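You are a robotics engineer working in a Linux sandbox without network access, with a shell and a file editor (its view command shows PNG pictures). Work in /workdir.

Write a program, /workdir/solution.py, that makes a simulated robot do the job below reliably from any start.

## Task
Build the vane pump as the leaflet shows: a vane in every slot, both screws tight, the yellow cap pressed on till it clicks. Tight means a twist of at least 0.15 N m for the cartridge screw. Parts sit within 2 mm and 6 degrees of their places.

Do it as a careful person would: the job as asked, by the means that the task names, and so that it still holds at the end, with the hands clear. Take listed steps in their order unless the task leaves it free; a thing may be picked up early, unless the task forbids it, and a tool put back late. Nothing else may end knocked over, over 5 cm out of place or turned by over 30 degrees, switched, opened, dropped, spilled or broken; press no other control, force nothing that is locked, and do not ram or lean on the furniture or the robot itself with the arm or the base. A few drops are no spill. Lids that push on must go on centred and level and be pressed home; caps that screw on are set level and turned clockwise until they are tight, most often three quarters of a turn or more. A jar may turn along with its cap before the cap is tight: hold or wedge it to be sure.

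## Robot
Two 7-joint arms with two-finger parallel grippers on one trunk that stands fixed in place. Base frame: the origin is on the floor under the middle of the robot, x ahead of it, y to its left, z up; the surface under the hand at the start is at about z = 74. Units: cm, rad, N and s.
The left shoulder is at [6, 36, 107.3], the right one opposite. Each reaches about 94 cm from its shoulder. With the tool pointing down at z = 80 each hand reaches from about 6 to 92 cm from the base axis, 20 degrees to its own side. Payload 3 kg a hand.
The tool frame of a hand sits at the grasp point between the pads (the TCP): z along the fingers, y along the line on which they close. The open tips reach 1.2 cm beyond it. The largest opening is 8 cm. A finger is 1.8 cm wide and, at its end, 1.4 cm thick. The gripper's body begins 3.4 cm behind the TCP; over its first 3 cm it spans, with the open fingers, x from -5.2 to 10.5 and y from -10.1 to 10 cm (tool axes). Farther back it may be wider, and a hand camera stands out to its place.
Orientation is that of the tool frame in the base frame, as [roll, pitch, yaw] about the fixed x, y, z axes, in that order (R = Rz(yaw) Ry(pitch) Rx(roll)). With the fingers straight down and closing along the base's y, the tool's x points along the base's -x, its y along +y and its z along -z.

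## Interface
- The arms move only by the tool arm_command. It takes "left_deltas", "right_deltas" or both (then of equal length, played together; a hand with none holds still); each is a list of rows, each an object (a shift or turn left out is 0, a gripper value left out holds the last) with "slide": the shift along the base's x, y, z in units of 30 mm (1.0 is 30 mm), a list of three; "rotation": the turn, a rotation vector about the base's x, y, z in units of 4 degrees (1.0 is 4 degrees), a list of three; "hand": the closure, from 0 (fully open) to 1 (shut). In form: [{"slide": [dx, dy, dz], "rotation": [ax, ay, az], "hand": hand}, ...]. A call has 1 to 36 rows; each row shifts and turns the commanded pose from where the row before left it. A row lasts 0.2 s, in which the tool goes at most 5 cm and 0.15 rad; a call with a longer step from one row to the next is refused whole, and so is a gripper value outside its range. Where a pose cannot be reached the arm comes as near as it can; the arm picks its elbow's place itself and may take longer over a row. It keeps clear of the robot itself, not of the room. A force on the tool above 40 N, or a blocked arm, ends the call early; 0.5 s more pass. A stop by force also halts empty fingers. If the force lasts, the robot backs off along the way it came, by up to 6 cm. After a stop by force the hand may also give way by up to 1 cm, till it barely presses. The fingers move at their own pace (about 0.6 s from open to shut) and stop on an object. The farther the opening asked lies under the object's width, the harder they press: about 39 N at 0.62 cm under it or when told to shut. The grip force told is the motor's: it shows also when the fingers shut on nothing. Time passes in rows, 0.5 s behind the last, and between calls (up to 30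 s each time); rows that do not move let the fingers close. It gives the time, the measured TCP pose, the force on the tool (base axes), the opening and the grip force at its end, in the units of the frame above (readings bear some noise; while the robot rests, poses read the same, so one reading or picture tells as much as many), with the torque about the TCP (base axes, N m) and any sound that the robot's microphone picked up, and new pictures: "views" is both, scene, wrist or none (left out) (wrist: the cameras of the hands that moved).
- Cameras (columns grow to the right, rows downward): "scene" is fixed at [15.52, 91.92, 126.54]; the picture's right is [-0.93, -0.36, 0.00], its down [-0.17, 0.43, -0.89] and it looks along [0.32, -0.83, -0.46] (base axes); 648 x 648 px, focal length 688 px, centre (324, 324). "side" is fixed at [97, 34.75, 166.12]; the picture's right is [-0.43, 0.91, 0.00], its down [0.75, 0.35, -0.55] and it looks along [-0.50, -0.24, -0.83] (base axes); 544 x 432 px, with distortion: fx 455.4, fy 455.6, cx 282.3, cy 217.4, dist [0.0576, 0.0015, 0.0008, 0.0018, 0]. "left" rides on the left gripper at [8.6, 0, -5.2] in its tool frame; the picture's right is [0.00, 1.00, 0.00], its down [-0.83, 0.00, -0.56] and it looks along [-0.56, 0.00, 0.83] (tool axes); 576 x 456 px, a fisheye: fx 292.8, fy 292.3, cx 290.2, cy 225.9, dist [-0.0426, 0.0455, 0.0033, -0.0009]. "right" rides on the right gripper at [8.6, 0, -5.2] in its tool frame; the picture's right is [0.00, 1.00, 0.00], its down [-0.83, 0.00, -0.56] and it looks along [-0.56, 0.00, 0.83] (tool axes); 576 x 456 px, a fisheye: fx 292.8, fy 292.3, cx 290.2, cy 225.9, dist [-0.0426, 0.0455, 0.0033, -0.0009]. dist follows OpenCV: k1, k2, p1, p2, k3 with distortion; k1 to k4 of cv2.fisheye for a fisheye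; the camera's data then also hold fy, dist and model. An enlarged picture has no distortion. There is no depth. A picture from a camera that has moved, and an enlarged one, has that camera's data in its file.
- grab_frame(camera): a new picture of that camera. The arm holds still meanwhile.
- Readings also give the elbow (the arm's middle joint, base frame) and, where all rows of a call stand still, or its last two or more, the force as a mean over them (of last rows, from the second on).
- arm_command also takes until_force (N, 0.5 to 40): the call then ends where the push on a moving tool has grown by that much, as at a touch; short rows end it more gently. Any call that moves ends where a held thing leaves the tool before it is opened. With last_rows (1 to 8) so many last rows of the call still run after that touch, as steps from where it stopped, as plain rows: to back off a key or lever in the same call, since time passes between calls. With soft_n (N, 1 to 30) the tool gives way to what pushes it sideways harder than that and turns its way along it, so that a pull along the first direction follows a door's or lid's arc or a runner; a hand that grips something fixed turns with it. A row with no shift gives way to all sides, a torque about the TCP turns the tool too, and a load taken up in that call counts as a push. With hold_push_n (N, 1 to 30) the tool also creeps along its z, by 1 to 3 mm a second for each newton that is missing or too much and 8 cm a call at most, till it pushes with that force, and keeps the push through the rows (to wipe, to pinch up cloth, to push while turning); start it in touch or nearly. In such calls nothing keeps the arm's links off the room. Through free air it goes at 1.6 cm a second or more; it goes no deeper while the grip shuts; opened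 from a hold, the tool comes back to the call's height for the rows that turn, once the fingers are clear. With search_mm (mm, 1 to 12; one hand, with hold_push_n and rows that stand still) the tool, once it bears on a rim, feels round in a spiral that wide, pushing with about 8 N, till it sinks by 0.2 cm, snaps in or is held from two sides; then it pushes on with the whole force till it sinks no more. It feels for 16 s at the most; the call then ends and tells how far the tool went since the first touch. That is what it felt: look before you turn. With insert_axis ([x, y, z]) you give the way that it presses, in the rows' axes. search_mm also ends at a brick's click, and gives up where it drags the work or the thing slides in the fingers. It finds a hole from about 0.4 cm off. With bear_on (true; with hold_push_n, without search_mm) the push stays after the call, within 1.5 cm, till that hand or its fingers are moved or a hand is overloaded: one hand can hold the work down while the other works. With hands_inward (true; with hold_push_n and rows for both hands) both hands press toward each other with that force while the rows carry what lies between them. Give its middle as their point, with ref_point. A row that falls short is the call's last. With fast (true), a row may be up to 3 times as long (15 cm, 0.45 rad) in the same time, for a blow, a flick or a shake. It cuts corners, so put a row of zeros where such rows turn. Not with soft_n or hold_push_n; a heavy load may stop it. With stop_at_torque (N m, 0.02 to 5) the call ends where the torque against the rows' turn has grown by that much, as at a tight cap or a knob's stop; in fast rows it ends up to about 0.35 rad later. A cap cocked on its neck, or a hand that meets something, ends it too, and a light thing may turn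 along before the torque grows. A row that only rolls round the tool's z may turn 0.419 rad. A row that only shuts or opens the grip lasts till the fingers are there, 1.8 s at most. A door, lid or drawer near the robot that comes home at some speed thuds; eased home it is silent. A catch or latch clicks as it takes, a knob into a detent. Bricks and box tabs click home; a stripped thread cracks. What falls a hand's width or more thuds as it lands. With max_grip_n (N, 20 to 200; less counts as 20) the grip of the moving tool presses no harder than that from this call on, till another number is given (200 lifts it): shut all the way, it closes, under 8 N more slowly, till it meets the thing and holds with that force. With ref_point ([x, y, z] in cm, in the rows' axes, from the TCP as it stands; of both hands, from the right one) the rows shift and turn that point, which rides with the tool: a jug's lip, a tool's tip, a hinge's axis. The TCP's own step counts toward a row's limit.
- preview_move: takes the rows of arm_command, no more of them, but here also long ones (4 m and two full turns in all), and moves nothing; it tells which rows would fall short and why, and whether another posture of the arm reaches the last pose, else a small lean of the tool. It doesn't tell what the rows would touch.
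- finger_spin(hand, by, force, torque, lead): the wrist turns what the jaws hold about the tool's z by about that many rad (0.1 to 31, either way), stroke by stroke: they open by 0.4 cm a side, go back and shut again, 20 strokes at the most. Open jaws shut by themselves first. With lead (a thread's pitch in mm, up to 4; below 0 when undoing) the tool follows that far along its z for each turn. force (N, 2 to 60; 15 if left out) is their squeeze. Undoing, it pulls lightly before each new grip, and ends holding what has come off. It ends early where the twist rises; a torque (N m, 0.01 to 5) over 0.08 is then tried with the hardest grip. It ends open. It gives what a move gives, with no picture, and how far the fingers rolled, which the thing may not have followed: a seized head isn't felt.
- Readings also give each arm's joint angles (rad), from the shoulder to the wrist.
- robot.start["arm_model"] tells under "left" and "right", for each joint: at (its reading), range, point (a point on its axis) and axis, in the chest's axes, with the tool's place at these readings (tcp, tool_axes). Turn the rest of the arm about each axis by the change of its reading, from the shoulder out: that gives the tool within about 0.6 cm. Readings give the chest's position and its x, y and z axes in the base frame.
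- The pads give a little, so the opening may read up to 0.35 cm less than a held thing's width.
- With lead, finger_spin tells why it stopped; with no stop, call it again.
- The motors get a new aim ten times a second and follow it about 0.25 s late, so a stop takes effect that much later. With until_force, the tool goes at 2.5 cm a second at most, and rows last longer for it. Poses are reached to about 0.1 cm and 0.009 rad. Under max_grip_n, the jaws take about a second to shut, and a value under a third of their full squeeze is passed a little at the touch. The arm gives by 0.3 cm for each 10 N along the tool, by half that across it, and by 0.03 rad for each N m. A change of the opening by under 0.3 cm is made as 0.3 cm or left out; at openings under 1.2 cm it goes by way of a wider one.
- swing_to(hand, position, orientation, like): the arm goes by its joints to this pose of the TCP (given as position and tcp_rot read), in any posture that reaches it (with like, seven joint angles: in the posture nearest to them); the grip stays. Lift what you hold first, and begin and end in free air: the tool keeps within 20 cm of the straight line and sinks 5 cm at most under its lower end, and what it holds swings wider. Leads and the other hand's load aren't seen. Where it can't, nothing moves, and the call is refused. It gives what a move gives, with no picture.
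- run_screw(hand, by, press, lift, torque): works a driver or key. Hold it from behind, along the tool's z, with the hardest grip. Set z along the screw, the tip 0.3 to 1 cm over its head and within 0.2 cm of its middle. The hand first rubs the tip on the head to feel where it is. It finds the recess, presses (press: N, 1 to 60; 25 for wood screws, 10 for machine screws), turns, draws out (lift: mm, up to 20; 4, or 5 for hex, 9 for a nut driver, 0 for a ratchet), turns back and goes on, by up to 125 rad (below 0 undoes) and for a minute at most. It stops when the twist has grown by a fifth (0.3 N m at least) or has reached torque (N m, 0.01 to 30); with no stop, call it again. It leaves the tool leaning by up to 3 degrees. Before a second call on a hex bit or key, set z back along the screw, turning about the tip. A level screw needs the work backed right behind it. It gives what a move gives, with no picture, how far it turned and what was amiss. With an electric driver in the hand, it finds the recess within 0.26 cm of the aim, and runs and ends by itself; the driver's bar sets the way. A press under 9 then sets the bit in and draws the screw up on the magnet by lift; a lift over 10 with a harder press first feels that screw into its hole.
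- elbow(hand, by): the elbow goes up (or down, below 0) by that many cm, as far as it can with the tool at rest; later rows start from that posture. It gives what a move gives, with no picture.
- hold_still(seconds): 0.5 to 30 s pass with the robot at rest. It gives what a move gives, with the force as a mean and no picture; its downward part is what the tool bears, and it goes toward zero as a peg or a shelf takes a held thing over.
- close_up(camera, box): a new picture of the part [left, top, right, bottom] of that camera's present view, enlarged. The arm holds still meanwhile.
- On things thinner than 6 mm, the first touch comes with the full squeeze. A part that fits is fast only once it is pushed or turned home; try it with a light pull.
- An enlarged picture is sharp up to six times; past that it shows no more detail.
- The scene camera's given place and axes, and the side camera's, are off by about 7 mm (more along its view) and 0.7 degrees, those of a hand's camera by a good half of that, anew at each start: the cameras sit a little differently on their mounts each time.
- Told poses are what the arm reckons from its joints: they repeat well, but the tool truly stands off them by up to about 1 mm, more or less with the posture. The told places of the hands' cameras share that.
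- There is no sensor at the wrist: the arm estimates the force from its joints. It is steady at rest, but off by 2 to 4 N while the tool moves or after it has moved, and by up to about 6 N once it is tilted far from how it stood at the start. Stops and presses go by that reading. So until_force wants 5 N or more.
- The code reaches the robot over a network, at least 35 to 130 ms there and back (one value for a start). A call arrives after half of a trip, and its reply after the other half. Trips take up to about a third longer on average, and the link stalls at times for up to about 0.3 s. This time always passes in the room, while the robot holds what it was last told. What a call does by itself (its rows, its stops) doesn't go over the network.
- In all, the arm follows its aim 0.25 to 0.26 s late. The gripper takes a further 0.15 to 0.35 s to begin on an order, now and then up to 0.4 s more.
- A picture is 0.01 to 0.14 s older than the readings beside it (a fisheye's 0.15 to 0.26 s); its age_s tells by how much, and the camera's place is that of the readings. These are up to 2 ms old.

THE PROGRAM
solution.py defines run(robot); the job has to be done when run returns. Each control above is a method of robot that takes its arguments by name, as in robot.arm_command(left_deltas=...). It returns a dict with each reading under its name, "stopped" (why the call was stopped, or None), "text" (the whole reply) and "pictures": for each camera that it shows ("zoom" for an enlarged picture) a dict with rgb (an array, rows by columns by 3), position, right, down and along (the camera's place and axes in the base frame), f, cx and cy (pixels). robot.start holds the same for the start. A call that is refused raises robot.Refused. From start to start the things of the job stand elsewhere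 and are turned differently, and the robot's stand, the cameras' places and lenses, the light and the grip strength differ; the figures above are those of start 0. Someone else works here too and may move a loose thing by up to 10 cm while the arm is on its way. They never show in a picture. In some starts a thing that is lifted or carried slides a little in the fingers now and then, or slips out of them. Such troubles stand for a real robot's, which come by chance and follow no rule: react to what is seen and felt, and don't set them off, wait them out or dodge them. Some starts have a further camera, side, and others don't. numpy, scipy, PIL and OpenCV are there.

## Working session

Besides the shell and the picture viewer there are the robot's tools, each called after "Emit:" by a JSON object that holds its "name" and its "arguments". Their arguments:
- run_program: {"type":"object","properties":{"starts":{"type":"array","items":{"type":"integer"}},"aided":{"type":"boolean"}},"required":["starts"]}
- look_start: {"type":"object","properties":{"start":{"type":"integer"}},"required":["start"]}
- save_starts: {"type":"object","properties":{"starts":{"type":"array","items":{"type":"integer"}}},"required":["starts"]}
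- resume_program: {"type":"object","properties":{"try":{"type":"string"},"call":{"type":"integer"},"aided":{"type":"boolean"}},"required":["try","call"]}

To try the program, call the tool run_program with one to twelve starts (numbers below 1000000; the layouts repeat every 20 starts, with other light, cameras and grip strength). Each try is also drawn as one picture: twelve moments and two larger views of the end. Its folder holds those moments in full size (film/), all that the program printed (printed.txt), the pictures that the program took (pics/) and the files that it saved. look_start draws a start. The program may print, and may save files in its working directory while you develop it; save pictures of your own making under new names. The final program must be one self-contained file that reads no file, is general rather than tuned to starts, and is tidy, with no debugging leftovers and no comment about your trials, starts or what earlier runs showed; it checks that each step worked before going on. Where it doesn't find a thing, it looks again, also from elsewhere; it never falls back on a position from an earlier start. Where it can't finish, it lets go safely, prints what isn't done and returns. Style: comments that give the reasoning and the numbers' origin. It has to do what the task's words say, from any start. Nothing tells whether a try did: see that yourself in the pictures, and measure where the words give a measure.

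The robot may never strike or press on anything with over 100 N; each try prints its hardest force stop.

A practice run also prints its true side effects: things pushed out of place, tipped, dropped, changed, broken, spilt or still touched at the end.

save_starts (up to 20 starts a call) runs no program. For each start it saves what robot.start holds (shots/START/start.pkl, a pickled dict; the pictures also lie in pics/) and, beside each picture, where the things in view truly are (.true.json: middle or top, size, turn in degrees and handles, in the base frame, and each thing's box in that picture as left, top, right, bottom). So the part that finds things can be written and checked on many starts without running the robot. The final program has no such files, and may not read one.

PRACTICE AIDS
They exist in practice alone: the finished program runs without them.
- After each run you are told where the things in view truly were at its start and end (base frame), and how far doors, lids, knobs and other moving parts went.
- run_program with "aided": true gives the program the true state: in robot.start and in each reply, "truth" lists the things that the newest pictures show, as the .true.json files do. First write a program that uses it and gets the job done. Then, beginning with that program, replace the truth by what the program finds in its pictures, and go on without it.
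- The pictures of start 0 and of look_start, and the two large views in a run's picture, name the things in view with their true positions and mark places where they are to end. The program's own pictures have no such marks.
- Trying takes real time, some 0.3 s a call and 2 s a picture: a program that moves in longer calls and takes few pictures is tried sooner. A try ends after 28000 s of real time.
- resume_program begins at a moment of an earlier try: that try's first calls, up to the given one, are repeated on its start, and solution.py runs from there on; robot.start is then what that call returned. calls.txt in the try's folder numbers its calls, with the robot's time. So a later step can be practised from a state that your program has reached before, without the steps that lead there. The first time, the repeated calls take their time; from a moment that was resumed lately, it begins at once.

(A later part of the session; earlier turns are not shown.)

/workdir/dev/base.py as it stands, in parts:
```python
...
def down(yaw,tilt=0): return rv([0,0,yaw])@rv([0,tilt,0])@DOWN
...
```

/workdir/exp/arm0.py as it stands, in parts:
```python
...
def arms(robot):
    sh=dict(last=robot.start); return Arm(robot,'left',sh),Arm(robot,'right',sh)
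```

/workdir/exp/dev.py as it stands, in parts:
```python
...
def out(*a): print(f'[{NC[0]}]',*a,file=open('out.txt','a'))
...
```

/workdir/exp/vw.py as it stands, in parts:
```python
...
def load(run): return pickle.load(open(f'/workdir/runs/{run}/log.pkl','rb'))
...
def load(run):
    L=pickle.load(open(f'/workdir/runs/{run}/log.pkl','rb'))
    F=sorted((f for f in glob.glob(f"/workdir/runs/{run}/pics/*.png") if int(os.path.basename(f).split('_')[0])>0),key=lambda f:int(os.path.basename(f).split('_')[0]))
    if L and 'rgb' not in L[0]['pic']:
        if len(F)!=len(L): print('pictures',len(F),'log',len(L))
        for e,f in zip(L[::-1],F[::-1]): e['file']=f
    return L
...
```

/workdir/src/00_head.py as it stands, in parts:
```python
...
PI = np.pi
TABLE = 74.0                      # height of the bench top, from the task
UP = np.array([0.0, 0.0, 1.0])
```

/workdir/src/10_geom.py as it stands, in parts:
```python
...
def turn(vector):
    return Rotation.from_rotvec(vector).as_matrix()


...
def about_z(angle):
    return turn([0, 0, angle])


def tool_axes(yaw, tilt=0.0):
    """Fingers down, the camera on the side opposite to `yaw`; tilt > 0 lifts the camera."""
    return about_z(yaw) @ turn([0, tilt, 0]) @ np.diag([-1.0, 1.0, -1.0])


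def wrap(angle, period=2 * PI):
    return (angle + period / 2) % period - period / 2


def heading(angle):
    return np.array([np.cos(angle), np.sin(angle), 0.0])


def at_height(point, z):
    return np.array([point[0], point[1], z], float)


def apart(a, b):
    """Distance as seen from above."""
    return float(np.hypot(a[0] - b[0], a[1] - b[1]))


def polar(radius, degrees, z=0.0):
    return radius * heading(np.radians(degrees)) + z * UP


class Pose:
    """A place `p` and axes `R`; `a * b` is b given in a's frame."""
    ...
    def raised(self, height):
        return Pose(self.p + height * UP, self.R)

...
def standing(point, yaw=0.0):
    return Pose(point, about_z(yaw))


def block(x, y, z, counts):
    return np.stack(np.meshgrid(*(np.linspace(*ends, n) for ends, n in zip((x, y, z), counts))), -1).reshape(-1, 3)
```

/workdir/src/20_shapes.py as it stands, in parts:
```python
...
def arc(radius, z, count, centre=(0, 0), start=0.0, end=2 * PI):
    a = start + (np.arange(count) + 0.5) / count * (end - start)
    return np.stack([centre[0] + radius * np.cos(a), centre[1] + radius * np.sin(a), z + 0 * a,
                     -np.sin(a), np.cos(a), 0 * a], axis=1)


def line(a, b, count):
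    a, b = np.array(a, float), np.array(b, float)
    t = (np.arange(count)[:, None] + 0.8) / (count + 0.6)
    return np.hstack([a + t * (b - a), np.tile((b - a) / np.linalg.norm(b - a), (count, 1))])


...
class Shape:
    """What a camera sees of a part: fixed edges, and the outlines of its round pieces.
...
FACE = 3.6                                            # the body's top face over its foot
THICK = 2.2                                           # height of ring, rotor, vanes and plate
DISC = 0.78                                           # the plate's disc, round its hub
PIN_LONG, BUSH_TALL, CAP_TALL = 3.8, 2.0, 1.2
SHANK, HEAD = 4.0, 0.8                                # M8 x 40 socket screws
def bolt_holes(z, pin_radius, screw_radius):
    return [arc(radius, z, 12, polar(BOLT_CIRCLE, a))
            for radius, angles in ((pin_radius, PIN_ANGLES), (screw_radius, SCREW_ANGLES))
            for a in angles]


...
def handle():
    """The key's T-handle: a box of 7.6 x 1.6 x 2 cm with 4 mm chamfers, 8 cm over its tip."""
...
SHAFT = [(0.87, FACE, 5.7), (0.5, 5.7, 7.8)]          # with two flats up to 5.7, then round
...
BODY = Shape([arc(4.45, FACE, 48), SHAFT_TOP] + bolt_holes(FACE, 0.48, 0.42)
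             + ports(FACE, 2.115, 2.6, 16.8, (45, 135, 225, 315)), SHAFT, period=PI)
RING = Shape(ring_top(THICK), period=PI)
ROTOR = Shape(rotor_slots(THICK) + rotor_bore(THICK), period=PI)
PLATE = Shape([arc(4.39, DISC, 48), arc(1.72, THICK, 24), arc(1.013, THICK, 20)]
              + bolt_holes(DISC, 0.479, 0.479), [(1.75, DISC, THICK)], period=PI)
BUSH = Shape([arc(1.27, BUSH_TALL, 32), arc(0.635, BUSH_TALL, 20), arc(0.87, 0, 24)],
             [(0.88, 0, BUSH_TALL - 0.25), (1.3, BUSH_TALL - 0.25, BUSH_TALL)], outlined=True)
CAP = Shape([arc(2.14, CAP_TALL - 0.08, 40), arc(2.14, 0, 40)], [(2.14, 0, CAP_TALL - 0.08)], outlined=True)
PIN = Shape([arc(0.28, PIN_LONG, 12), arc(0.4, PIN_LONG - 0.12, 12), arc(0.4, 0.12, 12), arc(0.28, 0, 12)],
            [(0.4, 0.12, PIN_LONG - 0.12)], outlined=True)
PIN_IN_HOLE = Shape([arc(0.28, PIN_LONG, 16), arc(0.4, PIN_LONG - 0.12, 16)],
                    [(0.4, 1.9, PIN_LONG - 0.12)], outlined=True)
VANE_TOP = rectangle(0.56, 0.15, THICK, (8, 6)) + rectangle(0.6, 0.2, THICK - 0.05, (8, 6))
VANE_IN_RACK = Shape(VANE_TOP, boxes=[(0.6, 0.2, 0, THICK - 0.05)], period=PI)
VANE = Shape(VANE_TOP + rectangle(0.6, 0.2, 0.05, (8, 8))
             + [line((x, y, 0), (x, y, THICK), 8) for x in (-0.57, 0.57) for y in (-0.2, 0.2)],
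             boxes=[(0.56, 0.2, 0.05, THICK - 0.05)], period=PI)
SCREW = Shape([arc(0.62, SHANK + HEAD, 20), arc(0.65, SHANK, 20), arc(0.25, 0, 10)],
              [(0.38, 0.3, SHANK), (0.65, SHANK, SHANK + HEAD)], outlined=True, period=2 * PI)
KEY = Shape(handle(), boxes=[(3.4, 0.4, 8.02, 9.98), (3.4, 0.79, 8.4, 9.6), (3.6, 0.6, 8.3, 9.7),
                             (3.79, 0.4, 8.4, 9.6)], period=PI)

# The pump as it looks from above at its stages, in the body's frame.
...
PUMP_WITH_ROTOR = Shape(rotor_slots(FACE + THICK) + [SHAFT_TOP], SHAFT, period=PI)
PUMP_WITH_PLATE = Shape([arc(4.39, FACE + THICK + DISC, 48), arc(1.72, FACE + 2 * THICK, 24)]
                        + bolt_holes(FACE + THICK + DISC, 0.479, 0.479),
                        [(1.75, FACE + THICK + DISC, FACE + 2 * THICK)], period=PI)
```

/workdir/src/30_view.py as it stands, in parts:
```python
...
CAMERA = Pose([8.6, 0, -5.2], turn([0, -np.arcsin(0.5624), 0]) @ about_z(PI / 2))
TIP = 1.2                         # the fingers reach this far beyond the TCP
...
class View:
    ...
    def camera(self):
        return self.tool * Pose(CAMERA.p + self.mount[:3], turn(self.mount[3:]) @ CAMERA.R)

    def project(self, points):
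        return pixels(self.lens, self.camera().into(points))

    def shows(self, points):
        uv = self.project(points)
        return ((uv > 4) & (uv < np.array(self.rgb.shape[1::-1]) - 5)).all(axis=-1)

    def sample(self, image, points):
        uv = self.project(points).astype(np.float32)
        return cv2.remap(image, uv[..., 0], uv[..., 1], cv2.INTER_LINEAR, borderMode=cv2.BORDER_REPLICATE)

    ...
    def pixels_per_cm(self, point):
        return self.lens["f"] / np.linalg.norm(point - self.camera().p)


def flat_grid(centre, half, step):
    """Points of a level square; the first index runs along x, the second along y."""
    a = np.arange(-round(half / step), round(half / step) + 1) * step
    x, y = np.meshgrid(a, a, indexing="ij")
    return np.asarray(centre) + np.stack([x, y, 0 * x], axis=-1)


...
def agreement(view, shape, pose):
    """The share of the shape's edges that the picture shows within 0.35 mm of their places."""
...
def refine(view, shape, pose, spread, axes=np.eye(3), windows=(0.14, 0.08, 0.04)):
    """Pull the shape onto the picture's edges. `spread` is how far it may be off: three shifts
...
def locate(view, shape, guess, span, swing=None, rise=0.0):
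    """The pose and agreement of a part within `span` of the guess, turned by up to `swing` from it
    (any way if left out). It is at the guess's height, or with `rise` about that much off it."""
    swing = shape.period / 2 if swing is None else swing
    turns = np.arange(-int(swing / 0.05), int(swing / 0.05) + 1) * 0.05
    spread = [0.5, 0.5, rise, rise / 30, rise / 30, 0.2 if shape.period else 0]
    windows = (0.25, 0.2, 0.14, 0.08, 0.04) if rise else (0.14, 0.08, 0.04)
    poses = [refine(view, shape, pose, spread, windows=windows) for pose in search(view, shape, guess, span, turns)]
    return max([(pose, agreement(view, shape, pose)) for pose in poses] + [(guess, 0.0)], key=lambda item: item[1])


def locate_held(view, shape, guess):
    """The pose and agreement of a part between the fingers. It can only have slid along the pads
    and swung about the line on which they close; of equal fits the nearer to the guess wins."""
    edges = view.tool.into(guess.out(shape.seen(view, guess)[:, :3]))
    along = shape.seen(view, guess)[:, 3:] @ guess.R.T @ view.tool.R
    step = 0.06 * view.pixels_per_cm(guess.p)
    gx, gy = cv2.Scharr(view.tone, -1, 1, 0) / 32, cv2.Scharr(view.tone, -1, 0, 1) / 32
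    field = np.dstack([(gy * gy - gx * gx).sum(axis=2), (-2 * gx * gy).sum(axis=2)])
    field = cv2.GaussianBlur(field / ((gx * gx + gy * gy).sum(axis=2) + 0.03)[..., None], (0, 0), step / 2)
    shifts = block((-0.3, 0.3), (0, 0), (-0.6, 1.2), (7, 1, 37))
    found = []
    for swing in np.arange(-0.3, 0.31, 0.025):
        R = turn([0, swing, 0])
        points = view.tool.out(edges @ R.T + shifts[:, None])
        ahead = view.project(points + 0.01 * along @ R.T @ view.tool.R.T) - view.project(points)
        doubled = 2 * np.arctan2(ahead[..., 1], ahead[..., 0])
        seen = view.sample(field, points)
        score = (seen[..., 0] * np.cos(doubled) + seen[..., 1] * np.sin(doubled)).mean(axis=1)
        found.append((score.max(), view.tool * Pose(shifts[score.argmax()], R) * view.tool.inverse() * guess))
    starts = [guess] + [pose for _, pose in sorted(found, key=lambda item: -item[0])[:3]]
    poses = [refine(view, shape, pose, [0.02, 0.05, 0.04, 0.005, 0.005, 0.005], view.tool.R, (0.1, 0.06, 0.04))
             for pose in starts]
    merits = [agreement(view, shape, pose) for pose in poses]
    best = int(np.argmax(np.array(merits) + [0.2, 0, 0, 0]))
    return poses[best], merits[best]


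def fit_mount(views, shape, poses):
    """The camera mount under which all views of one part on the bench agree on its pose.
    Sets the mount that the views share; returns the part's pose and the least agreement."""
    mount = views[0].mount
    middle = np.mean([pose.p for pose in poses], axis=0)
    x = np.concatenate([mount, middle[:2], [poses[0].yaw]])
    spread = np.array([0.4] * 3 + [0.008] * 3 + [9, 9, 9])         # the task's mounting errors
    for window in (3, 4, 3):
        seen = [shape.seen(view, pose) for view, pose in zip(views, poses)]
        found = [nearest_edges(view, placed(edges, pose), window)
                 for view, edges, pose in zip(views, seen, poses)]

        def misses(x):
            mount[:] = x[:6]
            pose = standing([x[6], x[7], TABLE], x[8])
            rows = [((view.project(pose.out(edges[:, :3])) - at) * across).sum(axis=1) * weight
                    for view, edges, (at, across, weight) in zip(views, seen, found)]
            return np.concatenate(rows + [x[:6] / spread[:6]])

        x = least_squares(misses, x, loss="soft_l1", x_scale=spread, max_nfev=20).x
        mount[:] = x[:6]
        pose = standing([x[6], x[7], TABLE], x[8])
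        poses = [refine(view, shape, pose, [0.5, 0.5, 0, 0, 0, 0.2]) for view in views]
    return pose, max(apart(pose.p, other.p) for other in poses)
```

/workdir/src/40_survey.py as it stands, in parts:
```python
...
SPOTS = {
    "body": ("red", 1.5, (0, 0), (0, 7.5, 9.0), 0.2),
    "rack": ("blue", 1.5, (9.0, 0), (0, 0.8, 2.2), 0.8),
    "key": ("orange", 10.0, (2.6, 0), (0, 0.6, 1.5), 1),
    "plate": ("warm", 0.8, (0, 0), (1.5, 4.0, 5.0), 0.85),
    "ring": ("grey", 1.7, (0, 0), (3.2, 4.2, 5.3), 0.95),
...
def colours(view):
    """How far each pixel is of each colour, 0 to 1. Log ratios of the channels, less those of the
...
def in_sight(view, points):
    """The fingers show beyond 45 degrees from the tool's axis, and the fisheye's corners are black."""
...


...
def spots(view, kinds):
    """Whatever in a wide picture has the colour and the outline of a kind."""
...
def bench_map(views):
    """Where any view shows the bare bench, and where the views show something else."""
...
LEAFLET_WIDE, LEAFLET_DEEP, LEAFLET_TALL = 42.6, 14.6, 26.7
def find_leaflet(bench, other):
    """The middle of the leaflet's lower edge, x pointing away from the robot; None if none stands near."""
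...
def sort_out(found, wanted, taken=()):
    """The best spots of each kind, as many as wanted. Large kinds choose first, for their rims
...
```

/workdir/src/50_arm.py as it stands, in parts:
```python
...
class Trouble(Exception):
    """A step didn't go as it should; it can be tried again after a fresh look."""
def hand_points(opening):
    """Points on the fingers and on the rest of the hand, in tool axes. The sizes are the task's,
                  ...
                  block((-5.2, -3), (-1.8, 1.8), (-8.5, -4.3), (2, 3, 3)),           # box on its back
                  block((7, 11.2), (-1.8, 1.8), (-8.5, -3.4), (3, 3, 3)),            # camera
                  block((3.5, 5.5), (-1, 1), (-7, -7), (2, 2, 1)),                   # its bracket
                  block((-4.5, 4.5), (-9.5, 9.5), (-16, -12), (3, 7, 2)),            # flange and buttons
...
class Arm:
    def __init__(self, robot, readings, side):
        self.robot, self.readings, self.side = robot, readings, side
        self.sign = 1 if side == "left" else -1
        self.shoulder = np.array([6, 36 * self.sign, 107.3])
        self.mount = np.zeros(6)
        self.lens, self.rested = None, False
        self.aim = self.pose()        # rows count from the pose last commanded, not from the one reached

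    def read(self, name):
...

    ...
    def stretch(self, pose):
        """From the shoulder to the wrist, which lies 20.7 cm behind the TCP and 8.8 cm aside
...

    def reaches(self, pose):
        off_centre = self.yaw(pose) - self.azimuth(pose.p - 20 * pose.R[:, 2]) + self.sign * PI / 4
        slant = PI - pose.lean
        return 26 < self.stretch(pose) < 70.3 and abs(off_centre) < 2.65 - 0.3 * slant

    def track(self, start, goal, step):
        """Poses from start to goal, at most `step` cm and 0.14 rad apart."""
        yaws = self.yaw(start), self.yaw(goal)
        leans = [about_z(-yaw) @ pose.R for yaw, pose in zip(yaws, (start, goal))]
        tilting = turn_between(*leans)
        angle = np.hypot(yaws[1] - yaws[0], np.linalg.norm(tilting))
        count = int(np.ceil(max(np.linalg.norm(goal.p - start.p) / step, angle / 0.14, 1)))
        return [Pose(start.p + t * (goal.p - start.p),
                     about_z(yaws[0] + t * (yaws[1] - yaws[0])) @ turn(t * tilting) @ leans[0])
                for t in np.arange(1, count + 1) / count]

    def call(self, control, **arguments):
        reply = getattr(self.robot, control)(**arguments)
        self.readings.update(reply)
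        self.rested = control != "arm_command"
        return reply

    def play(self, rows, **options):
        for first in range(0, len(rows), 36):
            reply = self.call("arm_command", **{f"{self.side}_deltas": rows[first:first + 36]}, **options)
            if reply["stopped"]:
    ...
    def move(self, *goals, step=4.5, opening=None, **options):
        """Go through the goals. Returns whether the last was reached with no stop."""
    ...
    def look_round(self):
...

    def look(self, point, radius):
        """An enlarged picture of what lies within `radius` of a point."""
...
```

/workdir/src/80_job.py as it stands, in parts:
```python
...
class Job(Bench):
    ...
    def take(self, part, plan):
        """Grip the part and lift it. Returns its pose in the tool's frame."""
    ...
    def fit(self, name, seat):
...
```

```bash
cd /workdir && cp -r src src_v1 && python3 - <<'E'
def sub(p,*pairs):
    s=open(p).read()
    for a,b in zip(pairs[::2],pairs[1::2]):
        assert s.count(a)==1,(p,a,s.count(a)); s=s.replace(a,b)
    open(p,'w').write(s)
sub('src/50_arm.py',
'''                  block((7, 11.2), (-1.8, 1.8), (-8.5, -3.4), (3, 3, 3)),            # camera
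''','''                  block((7.4, 9.8), (-1.8, 1.8), (-5.1, -5.1), (2, 3, 1)),           # camera's face
                  block((8, 11.2), (-1.8, 1.8), (-9, -7.5), (3, 3, 2)),              # its back
''',
'''        self.lens, self.rested = None, False
''','''        self.lens, self.rested, self.heard = None, False, ""
''',
'''        return 26 < self.stretch(pose)''','''        return 18 < self.stretch(pose)''',
'''        """Poses from start to goal, at most `step` cm and 0.14 rad apart."""
''','''        """Poses from start to goal, at most `step` cm and 0.14 rad apart. The way curves round the
        shoulder: a straight one may pass so near to it that the elbow can't fold enough."""
        ends = np.array([(apart(pose.p, self.shoulder), self.azimuth(pose.p), pose.p[2]) for pose in (start, goal)])
        length = np.linalg.norm((ends[1] - ends[0]) * [1, ends[:, 0].max(), 1])
''',
'''        count = int(np.ceil(max(np.linalg.norm(goal.p - start.p) / step, angle / 0.14, 1)))
        return [Pose(start.p + t * (goal.p - start.p),
                     about_z(yaws[0] + t * (yaws[1] - yaws[0])) @ turn(t * tilting) @ leans[0])
                for t in np.arange(1, count + 1) / count]
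''','''        count, poses = int(np.ceil(max(length / step, angle / 0.14, 1))), []
        for t in np.arange(1, count + 1) / count:
            radius, azimuth, z = ends[0] + t * (ends[1] - ends[0])
            poses.append(Pose(at_height(self.shoulder + radius * heading(azimuth), z),
                              about_z(yaws[0] + t * (yaws[1] - yaws[0])) @ turn(t * tilting) @ leans[0]))
        return poses
''',
'''        reply = getattr(self.robot, control)(**arguments)
        self.readings.update(reply)
''','''        try:
            reply = getattr(self.robot, control)(**arguments)
        except self.robot.Refused as refusal:
            self.aim = self.pose()
            raise Trouble(f"{control} was refused: {refusal}")
        self.readings.update(reply)
        self.heard += str(reply.get("heard", ""))
''')
s=open('src/30_view.py').read()
a,b=s.index('def locate_held'),s.index('def fit_mount')
s=s[:a]+'''def height_of(view, shape, pose, heights):
    """Which of these heights over `pose` the part has, and its agreement there. Seen aslant, a
    small part that is higher looks like one that is nearer, so its place has to be known."""
    merits = [agreement(view, shape, refine(view, shape, pose.raised(height), [0.03, 0.03, 0, 0, 0, 0],
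                                            windows=(0.06, 0.04))) for height in heights]
    smooth = np.convolve(np.pad(merits, 1, "edge"), [0.3, 0.4, 0.3], "valid")
    best = int(np.argmax(smooth - 0.1 * np.abs(heights)))
    return float(heights[best]), merits[best]


'''+s[b:]
open('src/30_view.py','w').write(s)
sub('src/30_view.py',
'''    swing = shape.period / 2 if swing is None else swing
''','''    period = shape.period if abs(guess.R[2, 2]) > 0.9 else 2 * PI
    swing = period / 2 if swing is None else swing
''','0.2 if shape.period else 0]','0.2 if period else 0]')
sub('src/20_shapes.py',
'''BUSH = Shape([arc(1.27, BUSH_TALL, 32), arc(0.635, BUSH_TALL, 20), arc(0.87, 0, 24)],
             [(0.88, 0, BUSH_TALL - 0.25), (1.3, BUSH_TALL - 0.25, BUSH_TALL)], outlined=True)
''','''BUSH_TOP = Shape([arc(1.27, BUSH_TALL, 32), arc(0.635, BUSH_TALL, 20)])
BUSH = Shape(BUSH_TOP.edges + [arc(1.3, BUSH_TALL - 0.25, 16), arc(0.87, 0, 24), arc(0.6, 0, 16)],
             [(0.88, 0, BUSH_TALL - 0.25), (1.3, BUSH_TALL - 0.25, BUSH_TALL)], outlined=True)
''',
'''outlined=True, period=2 * PI)
KEY = Shape(handle(), boxes=[(3.4, 0.4, 8.02, 9.98), (3.4, 0.79, 8.4, 9.6), (3.6, 0.6, 8.3, 9.7),
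                             (3.79, 0.4, 8.4, 9.6)], period=PI)
''','''outlined=True)
SCREW_HEAD = Shape(SCREW.edges[:2], SCREW.rounds[1:], outlined=True)
HANDLE = [(3.4, 0.4, 8.02, 9.98), (3.4, 0.79, 8.4, 9.6), (3.6, 0.6, 8.3, 9.7), (3.79, 0.4, 8.4, 9.6)]
KEY_IN_HOLE = Shape(handle(), boxes=HANDLE, period=PI)
KEY = Shape(handle(), [(0.32, 0, 8)], HANDLE, outlined=True, period=PI)
''',
'''PUMP_WITH_PLATE = Shape([arc(4.39, FACE + THICK + DISC, 48), arc(1.72, FACE + 2 * THICK, 24)]
                        + bolt_holes(FACE + THICK + DISC, 0.479, 0.479),
                        [(1.75, FACE + THICK + DISC, FACE + 2 * THICK)], period=PI)
''','''DECK = FACE + THICK + DISC                            # the plate's disc, on which the screws bear
PUMP_WITH_PLATE = Shape([arc(4.39, DECK, 48), arc(1.72, FACE + 2 * THICK, 24)] + bolt_holes(DECK, 0.479, 0.479),
                        [(1.75, DECK, FACE + 2 * THICK)], period=PI)
PUMP_CLOSED = Shape([arc(4.39, DECK, 48)] + bolt_holes(DECK, 0.479, 0.479)[:2], [(2.14, DECK, 8.7)], period=PI)
''')
E
cat > src/60_parts.py <<'E'


# ---------------------------------------------------------------- the parts and how to hold them

# shape:  its edges when it stands free
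# solids: (radius, half thickness or None if round, bottom, top) of the pieces that make it up
# grips:  (distance from its axis, angle in degrees, what the jaws read) of the places to grip it upright
# tips:   how high over its foot the finger tips are then
Kind = namedtuple("Kind", "shape solids grips tips")


def all_round(width):
    return [(0, degrees, width) for degrees in range(0, 180, 18)]


KINDS = {
    "pin": Kind(PIN, [(0.4, None, 0, PIN_LONG)], all_round(0.7), 2.3),
    # The ring is wider than the jaws open: one finger goes into its bore.
    "ring": Kind(RING, [(4.4, None, 0, THICK)],
                 [(3.77, 0, 1.25), (3.77, 180, 1.25), (3.585, 90, 1.6), (3.585, 270, 1.6)], 1.1),
    # Rotor, vane and bush are held by their top only, as the fingers can't follow them in.
    "rotor": Kind(ROTOR, [(2.7, None, 0, THICK)], all_round(5.35), 1.25),
    "vane": Kind(VANE, [(0.6, 0.2, 0, THICK)], [(0, 90, 0.35)], 1.4),
    "plate": Kind(PLATE, [(4.4, None, 0, DISC), (2.12, None, DISC, 1.45), (1.8, None, 1.45, THICK)],
                  all_round(4.18), 0.95),
    "bush": Kind(BUSH, [(0.88, None, 0, 1.75), (1.3, None, 1.75, BUSH_TALL)], all_round(2.55), 1.3),
    "screw": Kind(SCREW, [(0.39, None, 0.1, SHANK), (0.65, None, SHANK, SHANK + HEAD)], all_round(1.25), SHANK + 0.2),
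    "cap": Kind(CAP, [(2.14, None, 0, CAP_TALL)], all_round(4.18), 0.25),
    "key": Kind(KEY, [(0.33, None, 0, 8), (3.8, 0.8, 8, 10)], [(0, 90, 1.57)], 8.1),
}
ROUND_ABOUT = np.radians(np.arange(0, 360, 18))
# In rack or holder: what shows of a part, and how high its foot is over the bench.
RACKED = {"pin": (PIN_IN_HOLE, 0.6), "vane": (VANE_IN_RACK, 0.5), "key": (KEY_IN_HOLE, 0.6)}
# The other ways in which a part comes to rest: the lean of its axis, and its turn about the axis.
# Screw, bush and key slope as they lie, being thicker at the top.
RESTS = {"pin": [(PI / 2, 0)], "vane": [(PI / 2, PI / 2), (PI / 2, 0)], "bush": [(PI / 2 - 0.235, 0), (PI, 0)],
         "screw": [(PI / 2 - 0.068, 0), (PI, 0)], "key": [(PI / 2 - 0.058, PI / 2)]}
PRONE = ("screw", "key")          # these don't stand on their tips

# With the fingers at the bench, the hand can tilt 0.92 rad with the camera up and 0.65 rad with
# it down. So what lies is taken at nearly the first tilt, and stands when the hand has the second.
STEEP, SWING = 0.86, 1.51
# Grips across a part that isn't upright: how far from its foot, the tilts, and a cost.
ACROSS = {"screw": [(SHANK + HEAD / 2, (0, 0.3, 0.75), 0), (2.7, (0, 0.3), 1), (1.3, (0, 0.3), 2)],
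          "pin": [(3.1, (0, 0.75, STEEP), 0), (1.9, (0, 0.3), 0), (0.3, (0,), 1)],
          "vane": [(1.8, (STEEP,), 0), (1.1, (0, 0.3), 0), (-0.2, (0,), 1.5), (2.4, (0,), 1.5)],
          "bush": [(1.87, (0, 0.75, STEEP), 0), (0.3, (0, STEEP), 1)],
          "key": [(5.5, (0, 0.75), 0), (6.8, (0,), 0.5)]}

Grip = namedtuple("Grip", "tool width cost")


def tool_at(tips, yaw, tilt):
    """The tool's pose with the finger tips' lowest corner as low as `tips`, and their middle over it."""
    R = tool_axes(yaw, tilt)
    return Pose(tips - TIP * R[:, 2] + 0.9 * abs(np.sin(tilt)) * UP, R)


def corners(solid):
    radius, half, bottom, top = solid
    if half is None:
        return np.vstack([arc(radius, z, 16, start=-PI / 16, end=31 * PI / 16)[:, :3] for z in (bottom, top)])
    return block((-radius, radius), (-half, half), (bottom, top), (3, 2, 2))


class Part:
    """A loose part. `known` is "exactly" after a close look, "roughly" for one that shows but
    fits no resting pose (it leans on something), and None where it has to be looked for."""

    def __init__(self, name, pose, racked=False, known=None):
        self.name, self.kind = name, KINDS[name]
        self.pose, self.racked, self.known = pose, racked, known
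        self.failed = []              # (arm, tool pose) of grips that came to nothing

    @property
    def upright(self):
        return self.pose.lean < 0.4

    @property
    def shape(self):
        return RACKED[self.name][0] if self.racked else self.kind.shape

    @property
    def length(self):
        return self.kind.solids[-1][3]

    def middle(self):
        """Of an upright key, the handle is what counts."""
        return self.pose.out((9 if self.name == "key" and self.upright else self.length / 2) * UP)

    def size(self):
        if self.name == "key":
            return 4.0 if self.upright else 6.3
        return max(np.hypot(solid[0], self.length / 2) for solid in self.kind.solids)

    def outline(self):
        """Points on its surface, in its own frame."""
        return np.vstack([corners(solid) for solid in self.kind.solids])

    def bottom(self):
        return float(self.pose.out(self.outline())[:, 2].min())

    def resting(self, R):
        """Its pose in orientation R with its middle over the origin and its lowest point at z = 0."""
        return Pose(at_height(-R @ (self.length / 2 * UP), -(self.outline() @ R[2]).min()), R)

    def rests(self):
        leans = [(0, 0)] * (self.name not in PRONE) + RESTS.get(self.name, [])
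        return [self.resting(turn([0, lean, 0]) @ about_z(spin)) for lean, spin in leans]

    def likenesses(self):
        """Poses in which it looks the same: pin and vane end for end, round things upside down turned."""
        if self.pose.lean > 2.6:
            return [self.pose * standing((0, 0, 0), angle) for angle in np.arange(0, 2 * PI, PI / 4)]
        flipped = self.pose * Pose(self.length * UP, turn([PI, 0, 0]))
        return [self.pose] + [flipped] * (self.name in ("pin", "vane"))

    def bearing(self):
        """The way in which its top points, seen from above; upside down, a way fixed in the part."""
        x, y, _ = self.pose.R[:, 2] if self.pose.lean < 2.6 else -self.pose.R[:, 0]
        return float(np.arctan2(y, x))

    def stood_up(self):
        """Its orientations when turned toward upright as far as one grip allows, the best first.
        One upside down gets only onto its side, and may be left to fall the last bit."""
        swings = (self.pose.lean, SWING) if self.pose.lean < 1.6 else (SWING, SWING - 0.12)
        return [turn(swing * heading(self.bearing() - PI / 2)) @ self.pose.R for swing in swings]

    def posts(self):
        """Upright cylinders (x, y, radius, top) that enclose it."""
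        posts = []
        for solid in self.kind.solids:
            radius, half, bottom, top = solid
            half = half or radius
            highest, inset = self.pose.out(corners(solid))[:, 2].max(), min(half, (top - bottom) / 2)
            counts = (int(1.5 * (radius - half) / half) + 1, 1, 1 if self.upright else 6)
            centres = self.pose.out(block((half - radius, radius - half), (0, 0), (bottom + inset, top - inset), counts))
            posts += [(x, y, half, highest) for x, y, _ in centres]
        return posts

    def width(self, way, station=None):
        """What the jaws read when they close this way on it, `station` from its foot."""
        points = np.vstack([corners(solid) for solid in self.kind.solids
                            if station is None or solid[2] - 0.9 < station < solid[3] + 0.9])
        return float(np.ptp(self.pose.out(points) @ way)) - 0.06

    def grips(self):
        """The ways to take it. A tilt gets past obstacles and farther out."""
        grips = []
        if self.upright:
            for radius, degrees, width in self.kind.grips:
                point = self.pose.out(polar(radius, degrees, self.kind.tips))
                for yaw in self.pose.yaw + np.radians(degrees) + np.array([-PI / 2, PI / 2]):
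                    grips += [Grip(tool_at(point, yaw, tilt), width, 12 * abs(tilt) + (radius and width - 1.25))
                              for tilt in ((0,) if self.name == "key" else (0, 0.3, -0.2))]
            return grips
        ways = [(station, 0, 0, tilts, cost) for station, tilts, cost in ACROSS[self.name]]
        if self.length < 6 and self.pose.lean < 2.6:      # by its ends, also off centre beside an obstacle
            ways += [(self.length / 2, aside, PI / 2, (0,), 2 + abs(aside)) for aside in (0, -0.6, 0.6, -1, 1)
                     if abs(aside) < self.kind.solids[-1][0] + 0.41]
        bearing, floor = self.bearing(), self.bottom()
        for station, aside, angle, tilts, cost in ways:
            point = self.pose.out(station * UP) + aside * heading(bearing + PI / 2)
            point[2] = max(point[2] - 0.6, floor + 0.08)
            width = self.width(heading(bearing + angle + PI / 2), None if angle else station)
            for yaw in bearing + angle + np.array([0, PI]):
                # The shift brings the low corner of a tilted pad, not its middle, to the part.
                grips += [Grip(tool_at(point - 0.9 * np.sin(tilt) * np.cos(tilt) * heading(yaw), yaw, tilt),
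                               width, cost + tilt) for tilt in tilts if tilt < 0.5 or self.known != "roughly"]
        return grips

    def open_to(self, width):
        return min(width + (2.2 if self.known == "roughly" else 1.2), 8)


def let_go_at(width):
    """Jaws open by at least 3 mm, and go to openings under 1.2 cm by way of wider ones."""
    return max(width + 0.55, 1.25)


def clearance(posts, points):
    """How far the points are from every post (x, y, radius, top)."""
    low, high = points.min(axis=0), points.max(axis=0)
    near = posts[(posts[:, :2] + posts[:, 2:3] > low[:2] - 3).all(axis=1)
                 & (posts[:, :2] - posts[:, 2:3] < high[:2] + 3).all(axis=1) & (posts[:, 3] > low[2] - 3)]
    beside = np.hypot(points[:, :1] - near[:, 0], points[:, 1:2] - near[:, 1]) - near[:, 2]
    return np.maximum(beside, points[:, 2:] - near[:, 3]).min(initial=3)


def room_for(posts, tool, opening):
    """What is left round the hand beyond a margin of 0.5 mm at the fingers and 5 mm elsewhere.
    The bench's height is known exactly, so half of that margin does there."""
    fingers, hand = (tool.out(points) for points in hand_points(opening))
    if fingers[:, 2].min() < TABLE + 0.04 or hand[:, 2].min() < TABLE + 0.25:
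        return -np.inf
    return min(clearance(posts, fingers) - 0.05, (clearance(posts, hand) - 0.5) / 2)
E
cat > src/70_bench.py <<'E'


# ---------------------------------------------------------------- the bench and the two arms over it

HIGH = TABLE + 39                 # over everything on the bench, the leaflet too
VANE_PLACES = [(x, 0, 0.5) for x in 4.2 * np.arange(-2, 3)]          # feet, in a rack's frame
PIN_PLACES = [(x, 0, 0.6) for x in 4.4 * np.arange(-1.5, 2)]
PIN_RACK_TOP, HOLDER_TOP = 2.35, 3.6
STOCK = {"body": 1, "rack": 3, "key": 1, "plate": 1, "ring": 1, "rotor": 1, "cap": 1, "bush": 1, "screw": 2}
GOOD = 0.45                       # a true fit agrees by 0.55 to 1, a false one of a large part by under 0.3

# What a hand holds: `held` is the part's pose in the tool's frame.
Load = namedtuple("Load", "arm part held width")


class Bench:
    """What stands where, and moves that keep clear of it."""

    def __init__(self, robot):
        self.readings = dict(robot.start)
        self.arms = [Arm(robot, self.readings, side) for side in ("left", "right")]
        self.postures = [(arm.aim, arm.read("joint angles")) for arm in self.arms]
        self.pump, self.fitted = None, []         # the body's pose; (name, pose in its frame) of what is on it
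        self.parts, self.load = [], None
        self.racks, self.leaflet, self.holder, self.bare = [], None, None, None

    # -------- obstacles

    def rack_posts(self):
        posts = []
        for index, rack in enumerate(self.racks):
            half, radius, top = (8.6, 1.05, 1.7) if index else (7.0, 1.4, PIN_RACK_TOP)
            rows = [(x, radius, top) for x in np.linspace(-half, half, 25)]
            rows += [(side * (half + 1.4), 0.9, 0.7) for side in (-1, 1)]             # lugs with bolts
            posts += [(*rack.out([x, 0, 0])[:2], radius, TABLE + top) for x, radius, top in rows]
        return posts

    def flange_posts(self):
        rows = [(0, 4.9)] + [(side * x, radius) for side in (-1, 1) for x, radius in ((2.2, 3.9), (4.2, 2.8), (6.1, 1.8))]
        return [(*self.pump.out([x, 0, 0])[:2], radius, TABLE + 1.5) for x, radius in rows] if self.pump else []

    def other_posts(self, without=None):
        posts = [post for part in self.parts if part is not without for post in part.posts()]
        if self.pump:
            posts += [(*self.pump.p[:2], radius, TABLE + top) for radius, _, top in [(4.5, 0, FACE)] + SHAFT]
            posts += [post for name, seat in self.fitted for post in Part(name, self.pump * seat).posts()]
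        if self.holder:
            posts.append((*self.holder.p[:2], 2.6, TABLE + HOLDER_TOP))
        if self.leaflet:
            board = block((1, LEAFLET_DEEP), (-LEAFLET_WIDE / 2 + 0.5, LEAFLET_WIDE / 2 - 0.5), (0, 0), (10, 22, 1))
            posts += [(*self.leaflet.out(p)[:2], 1.4, TABLE + p[0] / LEAFLET_DEEP * LEAFLET_TALL + 0.5) for p in board]
        return posts

    def posts(self, without=None):
        """Everything on the bench as upright cylinders (x, y, radius, top)."""
        return np.array(self.rack_posts() + self.flange_posts() + self.other_posts(without)).reshape(-1, 4)

    # -------- moving

    def carried(self, arm):
        """Points on what this hand holds, in tool axes."""
        holds = self.load and self.load.arm is arm
        return self.load.held.out(self.load.part.outline()) if holds else np.zeros((0, 3))

    def park(self, arm):
        goal = Pose([32, 62 * arm.sign, HIGH - 2], tool_axes(0.7 * arm.sign))
        if np.linalg.norm(arm.aim.p - goal.p) > 2:
            arm.move(Pose(at_height(arm.aim.p, HIGH - 2), arm.aim.R))
            arm.move(goal)

    def unwind(self, arm):
        """Bring an arm whose elbow has got into a corner back to the posture that it began in."""
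        pose, joints = self.postures[arm.sign < 0]
        arm.move(Pose(at_height(arm.aim.p, HIGH), arm.aim.R))
        arm.call("swing_to", hand=arm.side, position=at_height(pose.p, HIGH).tolist(),
                 orientation=Rotation.from_matrix(pose.R).as_euler("xyz").tolist(), like=list(joints))
        arm.aim = arm.pose()

    def travel(self, arm, goal, opening=None):
        """Go to the goal on the lowest level on which the hand and its load clear everything by 2 cm."""
        self.park(self.arms[arm.sign > 0])
        posts = self.posts()
        points = np.vstack([*hand_points(max(arm.read("opening"), opening or 0)), self.carried(arm)])

        def clear(pose):
            return min(clearance(posts, pose.out(points)), pose.out(points)[:, 2].min() - TABLE) > 2

        for last in (False, True):
            for z in np.append(np.arange(min(arm.aim.p[2], goal.p[2]), HIGH, 2.5), HIGH):
                ends = [pose.raised(max(z - pose.p[2], 0)) for pose in (arm.aim, goal)]
                if all(map(clear, arm.track(*ends, 2.0))):
                    break
            if arm.move(*ends, goal, opening=opening):
                return
            if last or self.readings["stopped"]:
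                raise Trouble(self.readings["stopped"] or f"the {arm.side} arm doesn't get where it is sent")
            self.unwind(arm)

    # -------- looking

    def survey(self, wider):
        """Wide pictures of the whole bench; the wider round also looks from other places."""
        places = [(48, 44, 0.3), (64, 44, 0.1), (64, 14, 0.1), (48, 14, 0.3)]
        if wider:
            places += [(38, 26, 0.3), (56, 0, 0.2), (70, 28, 0.1), (60, 58, 0.1), (38, 56, 0.3)]
        views = []
        for arm in self.arms:
            self.park(self.arms[arm.sign > 0])
            arm.move(Pose(at_height(arm.aim.p, HIGH), arm.aim.R))
            for x, y, tilt in places:
                arm.move(Pose([x, y * arm.sign, HIGH], tool_axes(0, tilt)))
                views.append(arm.look_round())
        return views

    def take_stock(self, views):
        """Note what the survey shows. Returns whether that is everything."""
        found = sort_out([spot for view in views for spot in spots(view, SPOTS)], STOCK)
        self.bare, other = bench_map(views)
        self.leaflet = find_leaflet(self.bare, other)
        # The pins' rack is the short one: 16.4 cm against 19.
        self.racks = [spot.pose for spot in sorted(found, key=lambda spot: spot.length) if spot.kind == "rack"]
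        self.parts = []
        for spot in found:
            if spot.kind == "body":
                self.pump = self.pump or spot.pose
            elif spot.kind == "key":
                self.holder = spot.pose.raised(RACKED["key"][1])
                self.parts.append(Part("key", self.holder, racked=True))
            elif spot.kind in KINDS:
                part = Part(spot.kind, spot.pose)
                part.pose = spot.pose * part.rests()[0]
                self.parts.append(part)
        return len(found) == sum(STOCK.values())

    def look_down(self, arm, point, radius, height=17.0):
        """An enlarged picture from nearly straight above, from any side that the arm can take."""
        posts, azimuth = self.posts(), arm.azimuth(point)
        height += self.carried(arm)[:, 2].max(initial=0)
        for lift in (0, 6, 12):
            for tilt, back in ((0.3, 0), (0, 0), (0, 8), (0, 16)):
                for yaw in azimuth + np.array([0, 0.7, -0.7, 1.4, -1.4]):
                    R = tool_axes(yaw, tilt)
                    eye = point + (height + lift) * UP - (1 + back + 10 * (0.3 - tilt)) * heading(yaw)
                    pose = Pose(eye - R @ CAMERA.p, R)
                    if arm.reaches(pose) and room_for(posts, pose, 8) > 1:
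                        self.travel(arm, pose)
                        return arm.look(point, radius)
        raise Trouble("there is no place to look from")

    def nearer_arm(self, point):
        return min(self.arms, key=lambda arm: apart(arm.shoulder, point))

    def calibrate(self, arm):
        """Measure the camera's mount: a known part has to come out in one place, seen from all sides,
        from far and from near. The body serves best; an arm that is far from it takes plate or ring."""
        targets = [(BODY, self.pump, FACE, 0)]
        targets += [(part.shape, part.pose, THICK, 10) for part in self.parts if part.name in ("plate", "ring")]
        shape, pose, top, _ = min(targets, key=lambda t: max(apart(arm.shoulder, t[1].p), 60) + t[3])
        # Till the mount is known, the part may seem a centimetre higher or lower than it is.
        view = self.look_down(arm, pose.out(top * UP), 11)
        pose, merit = max((locate(view, shape, pose.raised(off), 6, rise=0.5) for off in (0, -0.5, 0.5, -1, 1)),
                          key=lambda fit: fit[1])
        views, poses, posts = [], [], self.posts()
        point, azimuth = at_height(pose.p, TABLE + top), arm.azimuth(pose.p)
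        for yaw, height, aside in ((0, 16, (4, 6, 0)), (1.5, 8, (0, 0, 0)), (0, 5.5, (0, 0, 0)),
                                   (-1.5, 8, (0, 0, 0)), (-2.4, 15, (2, -6, 0)), (-3.0, 7, (0, 0, 0))):
            yaw = azimuth + yaw * arm.sign
            tools = [Pose(point + (height + lift) * UP + about_z(yaw) @ aside - shy * heading(azimuth), tool_axes(yaw))
                     for shy in (0, 3, 6) for lift in (0, 3, 6)]
            tool = next((t for t in tools if arm.reaches(t) and room_for(posts, t, 8) > 0.5), None)
            if tool is not None and merit > 0.4:
                self.travel(arm, tool)
                view = arm.look(point, 6.5)
                guesses = [standing(at_height(point, pose.p[2] + off), pose.yaw) for off in (0, -0.4, 0.4)]
                seen, agrees = max((locate(view, shape, guess, 2.2, 0.05, rise=0.5) for guess in guesses),
                                   key=lambda fit: fit[1])
                if agrees > 0.4:
                    pose = seen
                    views.append(view)
                    poses.append(seen)
        if len(views) < 4:
            raise Trouble("the part to measure the camera on wasn't seen")
        pose, scatter = fit_mount(views, shape, poses)
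        if scatter > 0.3:
            arm.mount[:] = 0
            raise Trouble("the part to measure the camera on has moved")
        if shape is BODY:
            self.pump = pose

    def find_racked(self):
        """A vane stands in every place of their two racks; of the pins' four holes two are empty.
        The blue rack tells an empty hole from a pin's top."""
        self.parts += [Part("vane", rack * Pose(p), True, "exactly") for rack in self.racks[1:] for p in VANE_PLACES]
        rack = self.racks[0]
        view = self.look_down(self.nearer_arm(rack.p), rack.out(3 * UP), 9, 20)
        blue, found = colours(view)["blue"], []
        for place in PIN_PLACES:
            pose, merit = locate(view, PIN_IN_HOLE, rack * Pose(place), 0.9)
            found.append((merit - view.sample(blue, flat_grid(pose.out(PIN_LONG * UP), 0.2, 0.1)).mean(), pose))
        self.parts += [Part("pin", pose, True, "exactly") for _, pose in sorted(found, key=lambda fit: -fit[0])[:2]]

    def prepare(self):
        self.pump = None
        views = self.survey(wider=False)
        if not self.take_stock(views):
            views += self.survey(wider=True)
            self.take_stock(views)
        if self.pump is None or self.holder is None or len(self.racks) < 3:
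            raise Trouble("the body, the key or a rack wasn't seen")
        for arm in self.arms[::-1]:
            if not arm.mount.any():
                self.calibrate(arm)
        self.take_stock(views)
        self.find_racked()
E
cat > src/75_hunt.py <<'E'


# ---------------------------------------------------------------- looking for a part that isn't where it was

FINE = 0.125                      # cm per cell; a vane on its edge is three cells wide


def loose_stuff(maps):
    """What is neither bench, rack nor pump body. Bare steel mirrors their colours in places."""
    return 1 - maps["bench"] - maps["blue"] - maps["red"]


def overlap(view, stuff, part):
    """How well the part's silhouette matches the loose stuff at and round it, 0 to 1."""
    inside = np.zeros(stuff.shape, np.uint8)
    for solid in part.kind.solids:
        cv2.fillConvexPoly(inside, cv2.convexHull(view.project(part.pose.out(corners(solid))).astype(np.int32)), 1)
    near = cv2.distanceTransform(1 - inside, cv2.DIST_L2, 3) < 0.4 * view.pixels_per_cm(part.pose.p)
    return float((stuff * inside).sum() / max((np.maximum(stuff, inside) * near).sum(), 1))


class Finder(Bench):

    def strays(self, view, part):
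        """Poses (x along the longer side) of patches that are no known thing, and have about the
        part's size and colour."""
        maps, eye, level = colours(view), view.camera().p, TABLE + 0.5
        grid = flat_grid(at_height(eye, level), min(34, 1.2 * (eye[2] - TABLE)), FINE)
        patches = (view.sample(loose_stuff(maps), grid) > 0.5).astype(np.uint8)
        for x, y, radius, top in self.other_posts(part):
            if top < eye[2] - 5:
                scale = (eye[2] - level) / (eye[2] - top)
                ends = [tuple(np.rint((np.array([y, x]) - eye[1::-1]) * s / FINE + len(grid) // 2).astype(int).tolist())
                        for s in (1, scale)]
                cv2.line(patches, *ends, 0, int(2 * (radius * scale + 0.35) / FINE))
        # Thin seams show where two colours meet. Patches cut by the picture's rim can't be judged.
        patches = cv2.morphologyEx(patches, cv2.MORPH_OPEN, np.ones((3, 3), np.uint8))
        unseen = ~in_sight(view, grid)
        unseen[[0, -1]] = unseen[:, [0, -1]] = True
        count, labels, stats, _ = cv2.connectedComponentsWithStats(patches | unseen)
        areas = [cv2.contourArea(cv2.convexHull(rest.out(part.outline())[:, :2].astype(np.float32)))
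                 for rest in part.rests()]
        warmth, found = view.sample(maps["warm"] + maps["orange"], grid), []
        for label in range(1, count):
            if max(0.25 * min(areas), 0.6) < stats[label, cv2.CC_STAT_AREA] * FINE ** 2 < 3 * max(areas):
                patch = labels == label
                if not unseen[patch].any() and (warmth[patch].mean() > 0.3) == (part.name in WARM):
                    axis = np.linalg.eigh(np.cov(grid[patch][:, :2].T))[1][:, 1]
                    found.append(standing(at_height(grid[patch].mean(axis=0), TABLE), np.arctan2(axis[1], axis[0])))
        return found

    def sockets(self, name):
        """Where parts of this name can stand in a rack. The key fits the pins' holes, too."""
        if name == "vane":
            return [rack * Pose(place) for rack in self.racks[1:] for place in VANE_PLACES]
        holes = [self.racks[0] * Pose(place) for place in PIN_PLACES]
        return {"pin": holes, "key": [self.holder] + holes}.get(name, [])

    def floors(self, part, point):
        """The heights of what the part could rest on there."""
        posts = self.posts(without=part)
        gaps = np.hypot(posts[:, 0] - point[0], posts[:, 1] - point[1]) - posts[:, 2]
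        tops = posts[(gaps < 0.3) & (posts[:, 2] > 0.85), 3]
        return [TABLE] * (not (gaps < -1.5).any()) + [tops.max()] * bool(len(tops)) if len(tops) else [TABLE]

    def inspect(self, part, point):
        """A close look for the part near this point, in each way that it can rest. Returns the picture."""
        view = self.look_down(self.nearer_arm(point), point, part.size() + 2.5)
        eye, stuff = view.camera().p, loose_stuff(colours(view))
        guesses = [Part(part.name, standing(at_height(point, floor), part.pose.yaw) * rest)
                   for floor in self.floors(part, point) for rest in part.rests()]
        guesses += [Part(part.name, Pose(socket.p, part.pose.R if part.racked else socket.R), racked=True)
                    for socket in self.sockets(part.name) if apart(socket.p, point) < 2.5]
        best = 0
        for guess in guesses:
            # In a round hole the key may lean by 5 degrees.
            loose = guess.racked and part.name == "key"
            guess.pose, merit = locate(view, guess.shape, guess.pose, 0.7 if guess.racked and not loose else 2.2)
            covers = overlap(view, stuff, guess)
            note_guess(view, guess, merit, covers)
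            taken = any(other is not part and other.name == part.name and apart(other.middle(), guess.middle()) < 0.9
                        for other in self.parts)
            if merit > GOOD and (covers > 0.45 or guess.racked) and merit + covers > best and not taken:
                best = merit + covers
                part.pose, part.racked, part.known = guess.pose, guess.racked, "exactly"
        if part.known and part.racked and part.name in ("vane", "key") and abs(wrap(part.pose.yaw - guesses[-1].pose.yaw)) > 9:
            pass
        return view

    def find(self, part):
        """Look where the part was last, then round that place, then over the whole bench."""
        start, checked = part.middle(), []

        def candidates():
            yield start
            for wider in (None, False, True):
                if wider is None:
                    views = [self.look_down(self.nearer_arm(start), at_height(start, TABLE), 18, 26)]
                else:
                    views = self.survey(wider)
                places = [pose.p + 0.5 * UP for view in views for pose in self.strays(view, part)]
                yield from sorted(places, key=lambda place: apart(place, start))[:5]

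        for point in candidates():
            if all(apart(point, other) > 1.5 for other in checked):
                checked.append(point)
                view = self.inspect(part, point)
                if part.known and len(part.failed) < 3:
                    return
                # It shows, but fits no pose or can't be had in it: it leans on something.
                near = [pose for pose in self.strays(view, part) if apart(pose.p, point) < 2]
                if near:
                    pose = min(near, key=lambda pose: apart(pose.p, point))
                    rest = part.rests()[part.name in RESTS and part.name not in PRONE]
                    part.pose, part.racked, part.known = pose * rest, False, "roughly"
                if part.known:
                    return
        raise Trouble(f"the {part.name} is nowhere to be seen")


WARM = ("plate", "bush", "cap", "key")


def note_guess(view, part, merit, covers):
    pass
E
```

```text
(no output)
```

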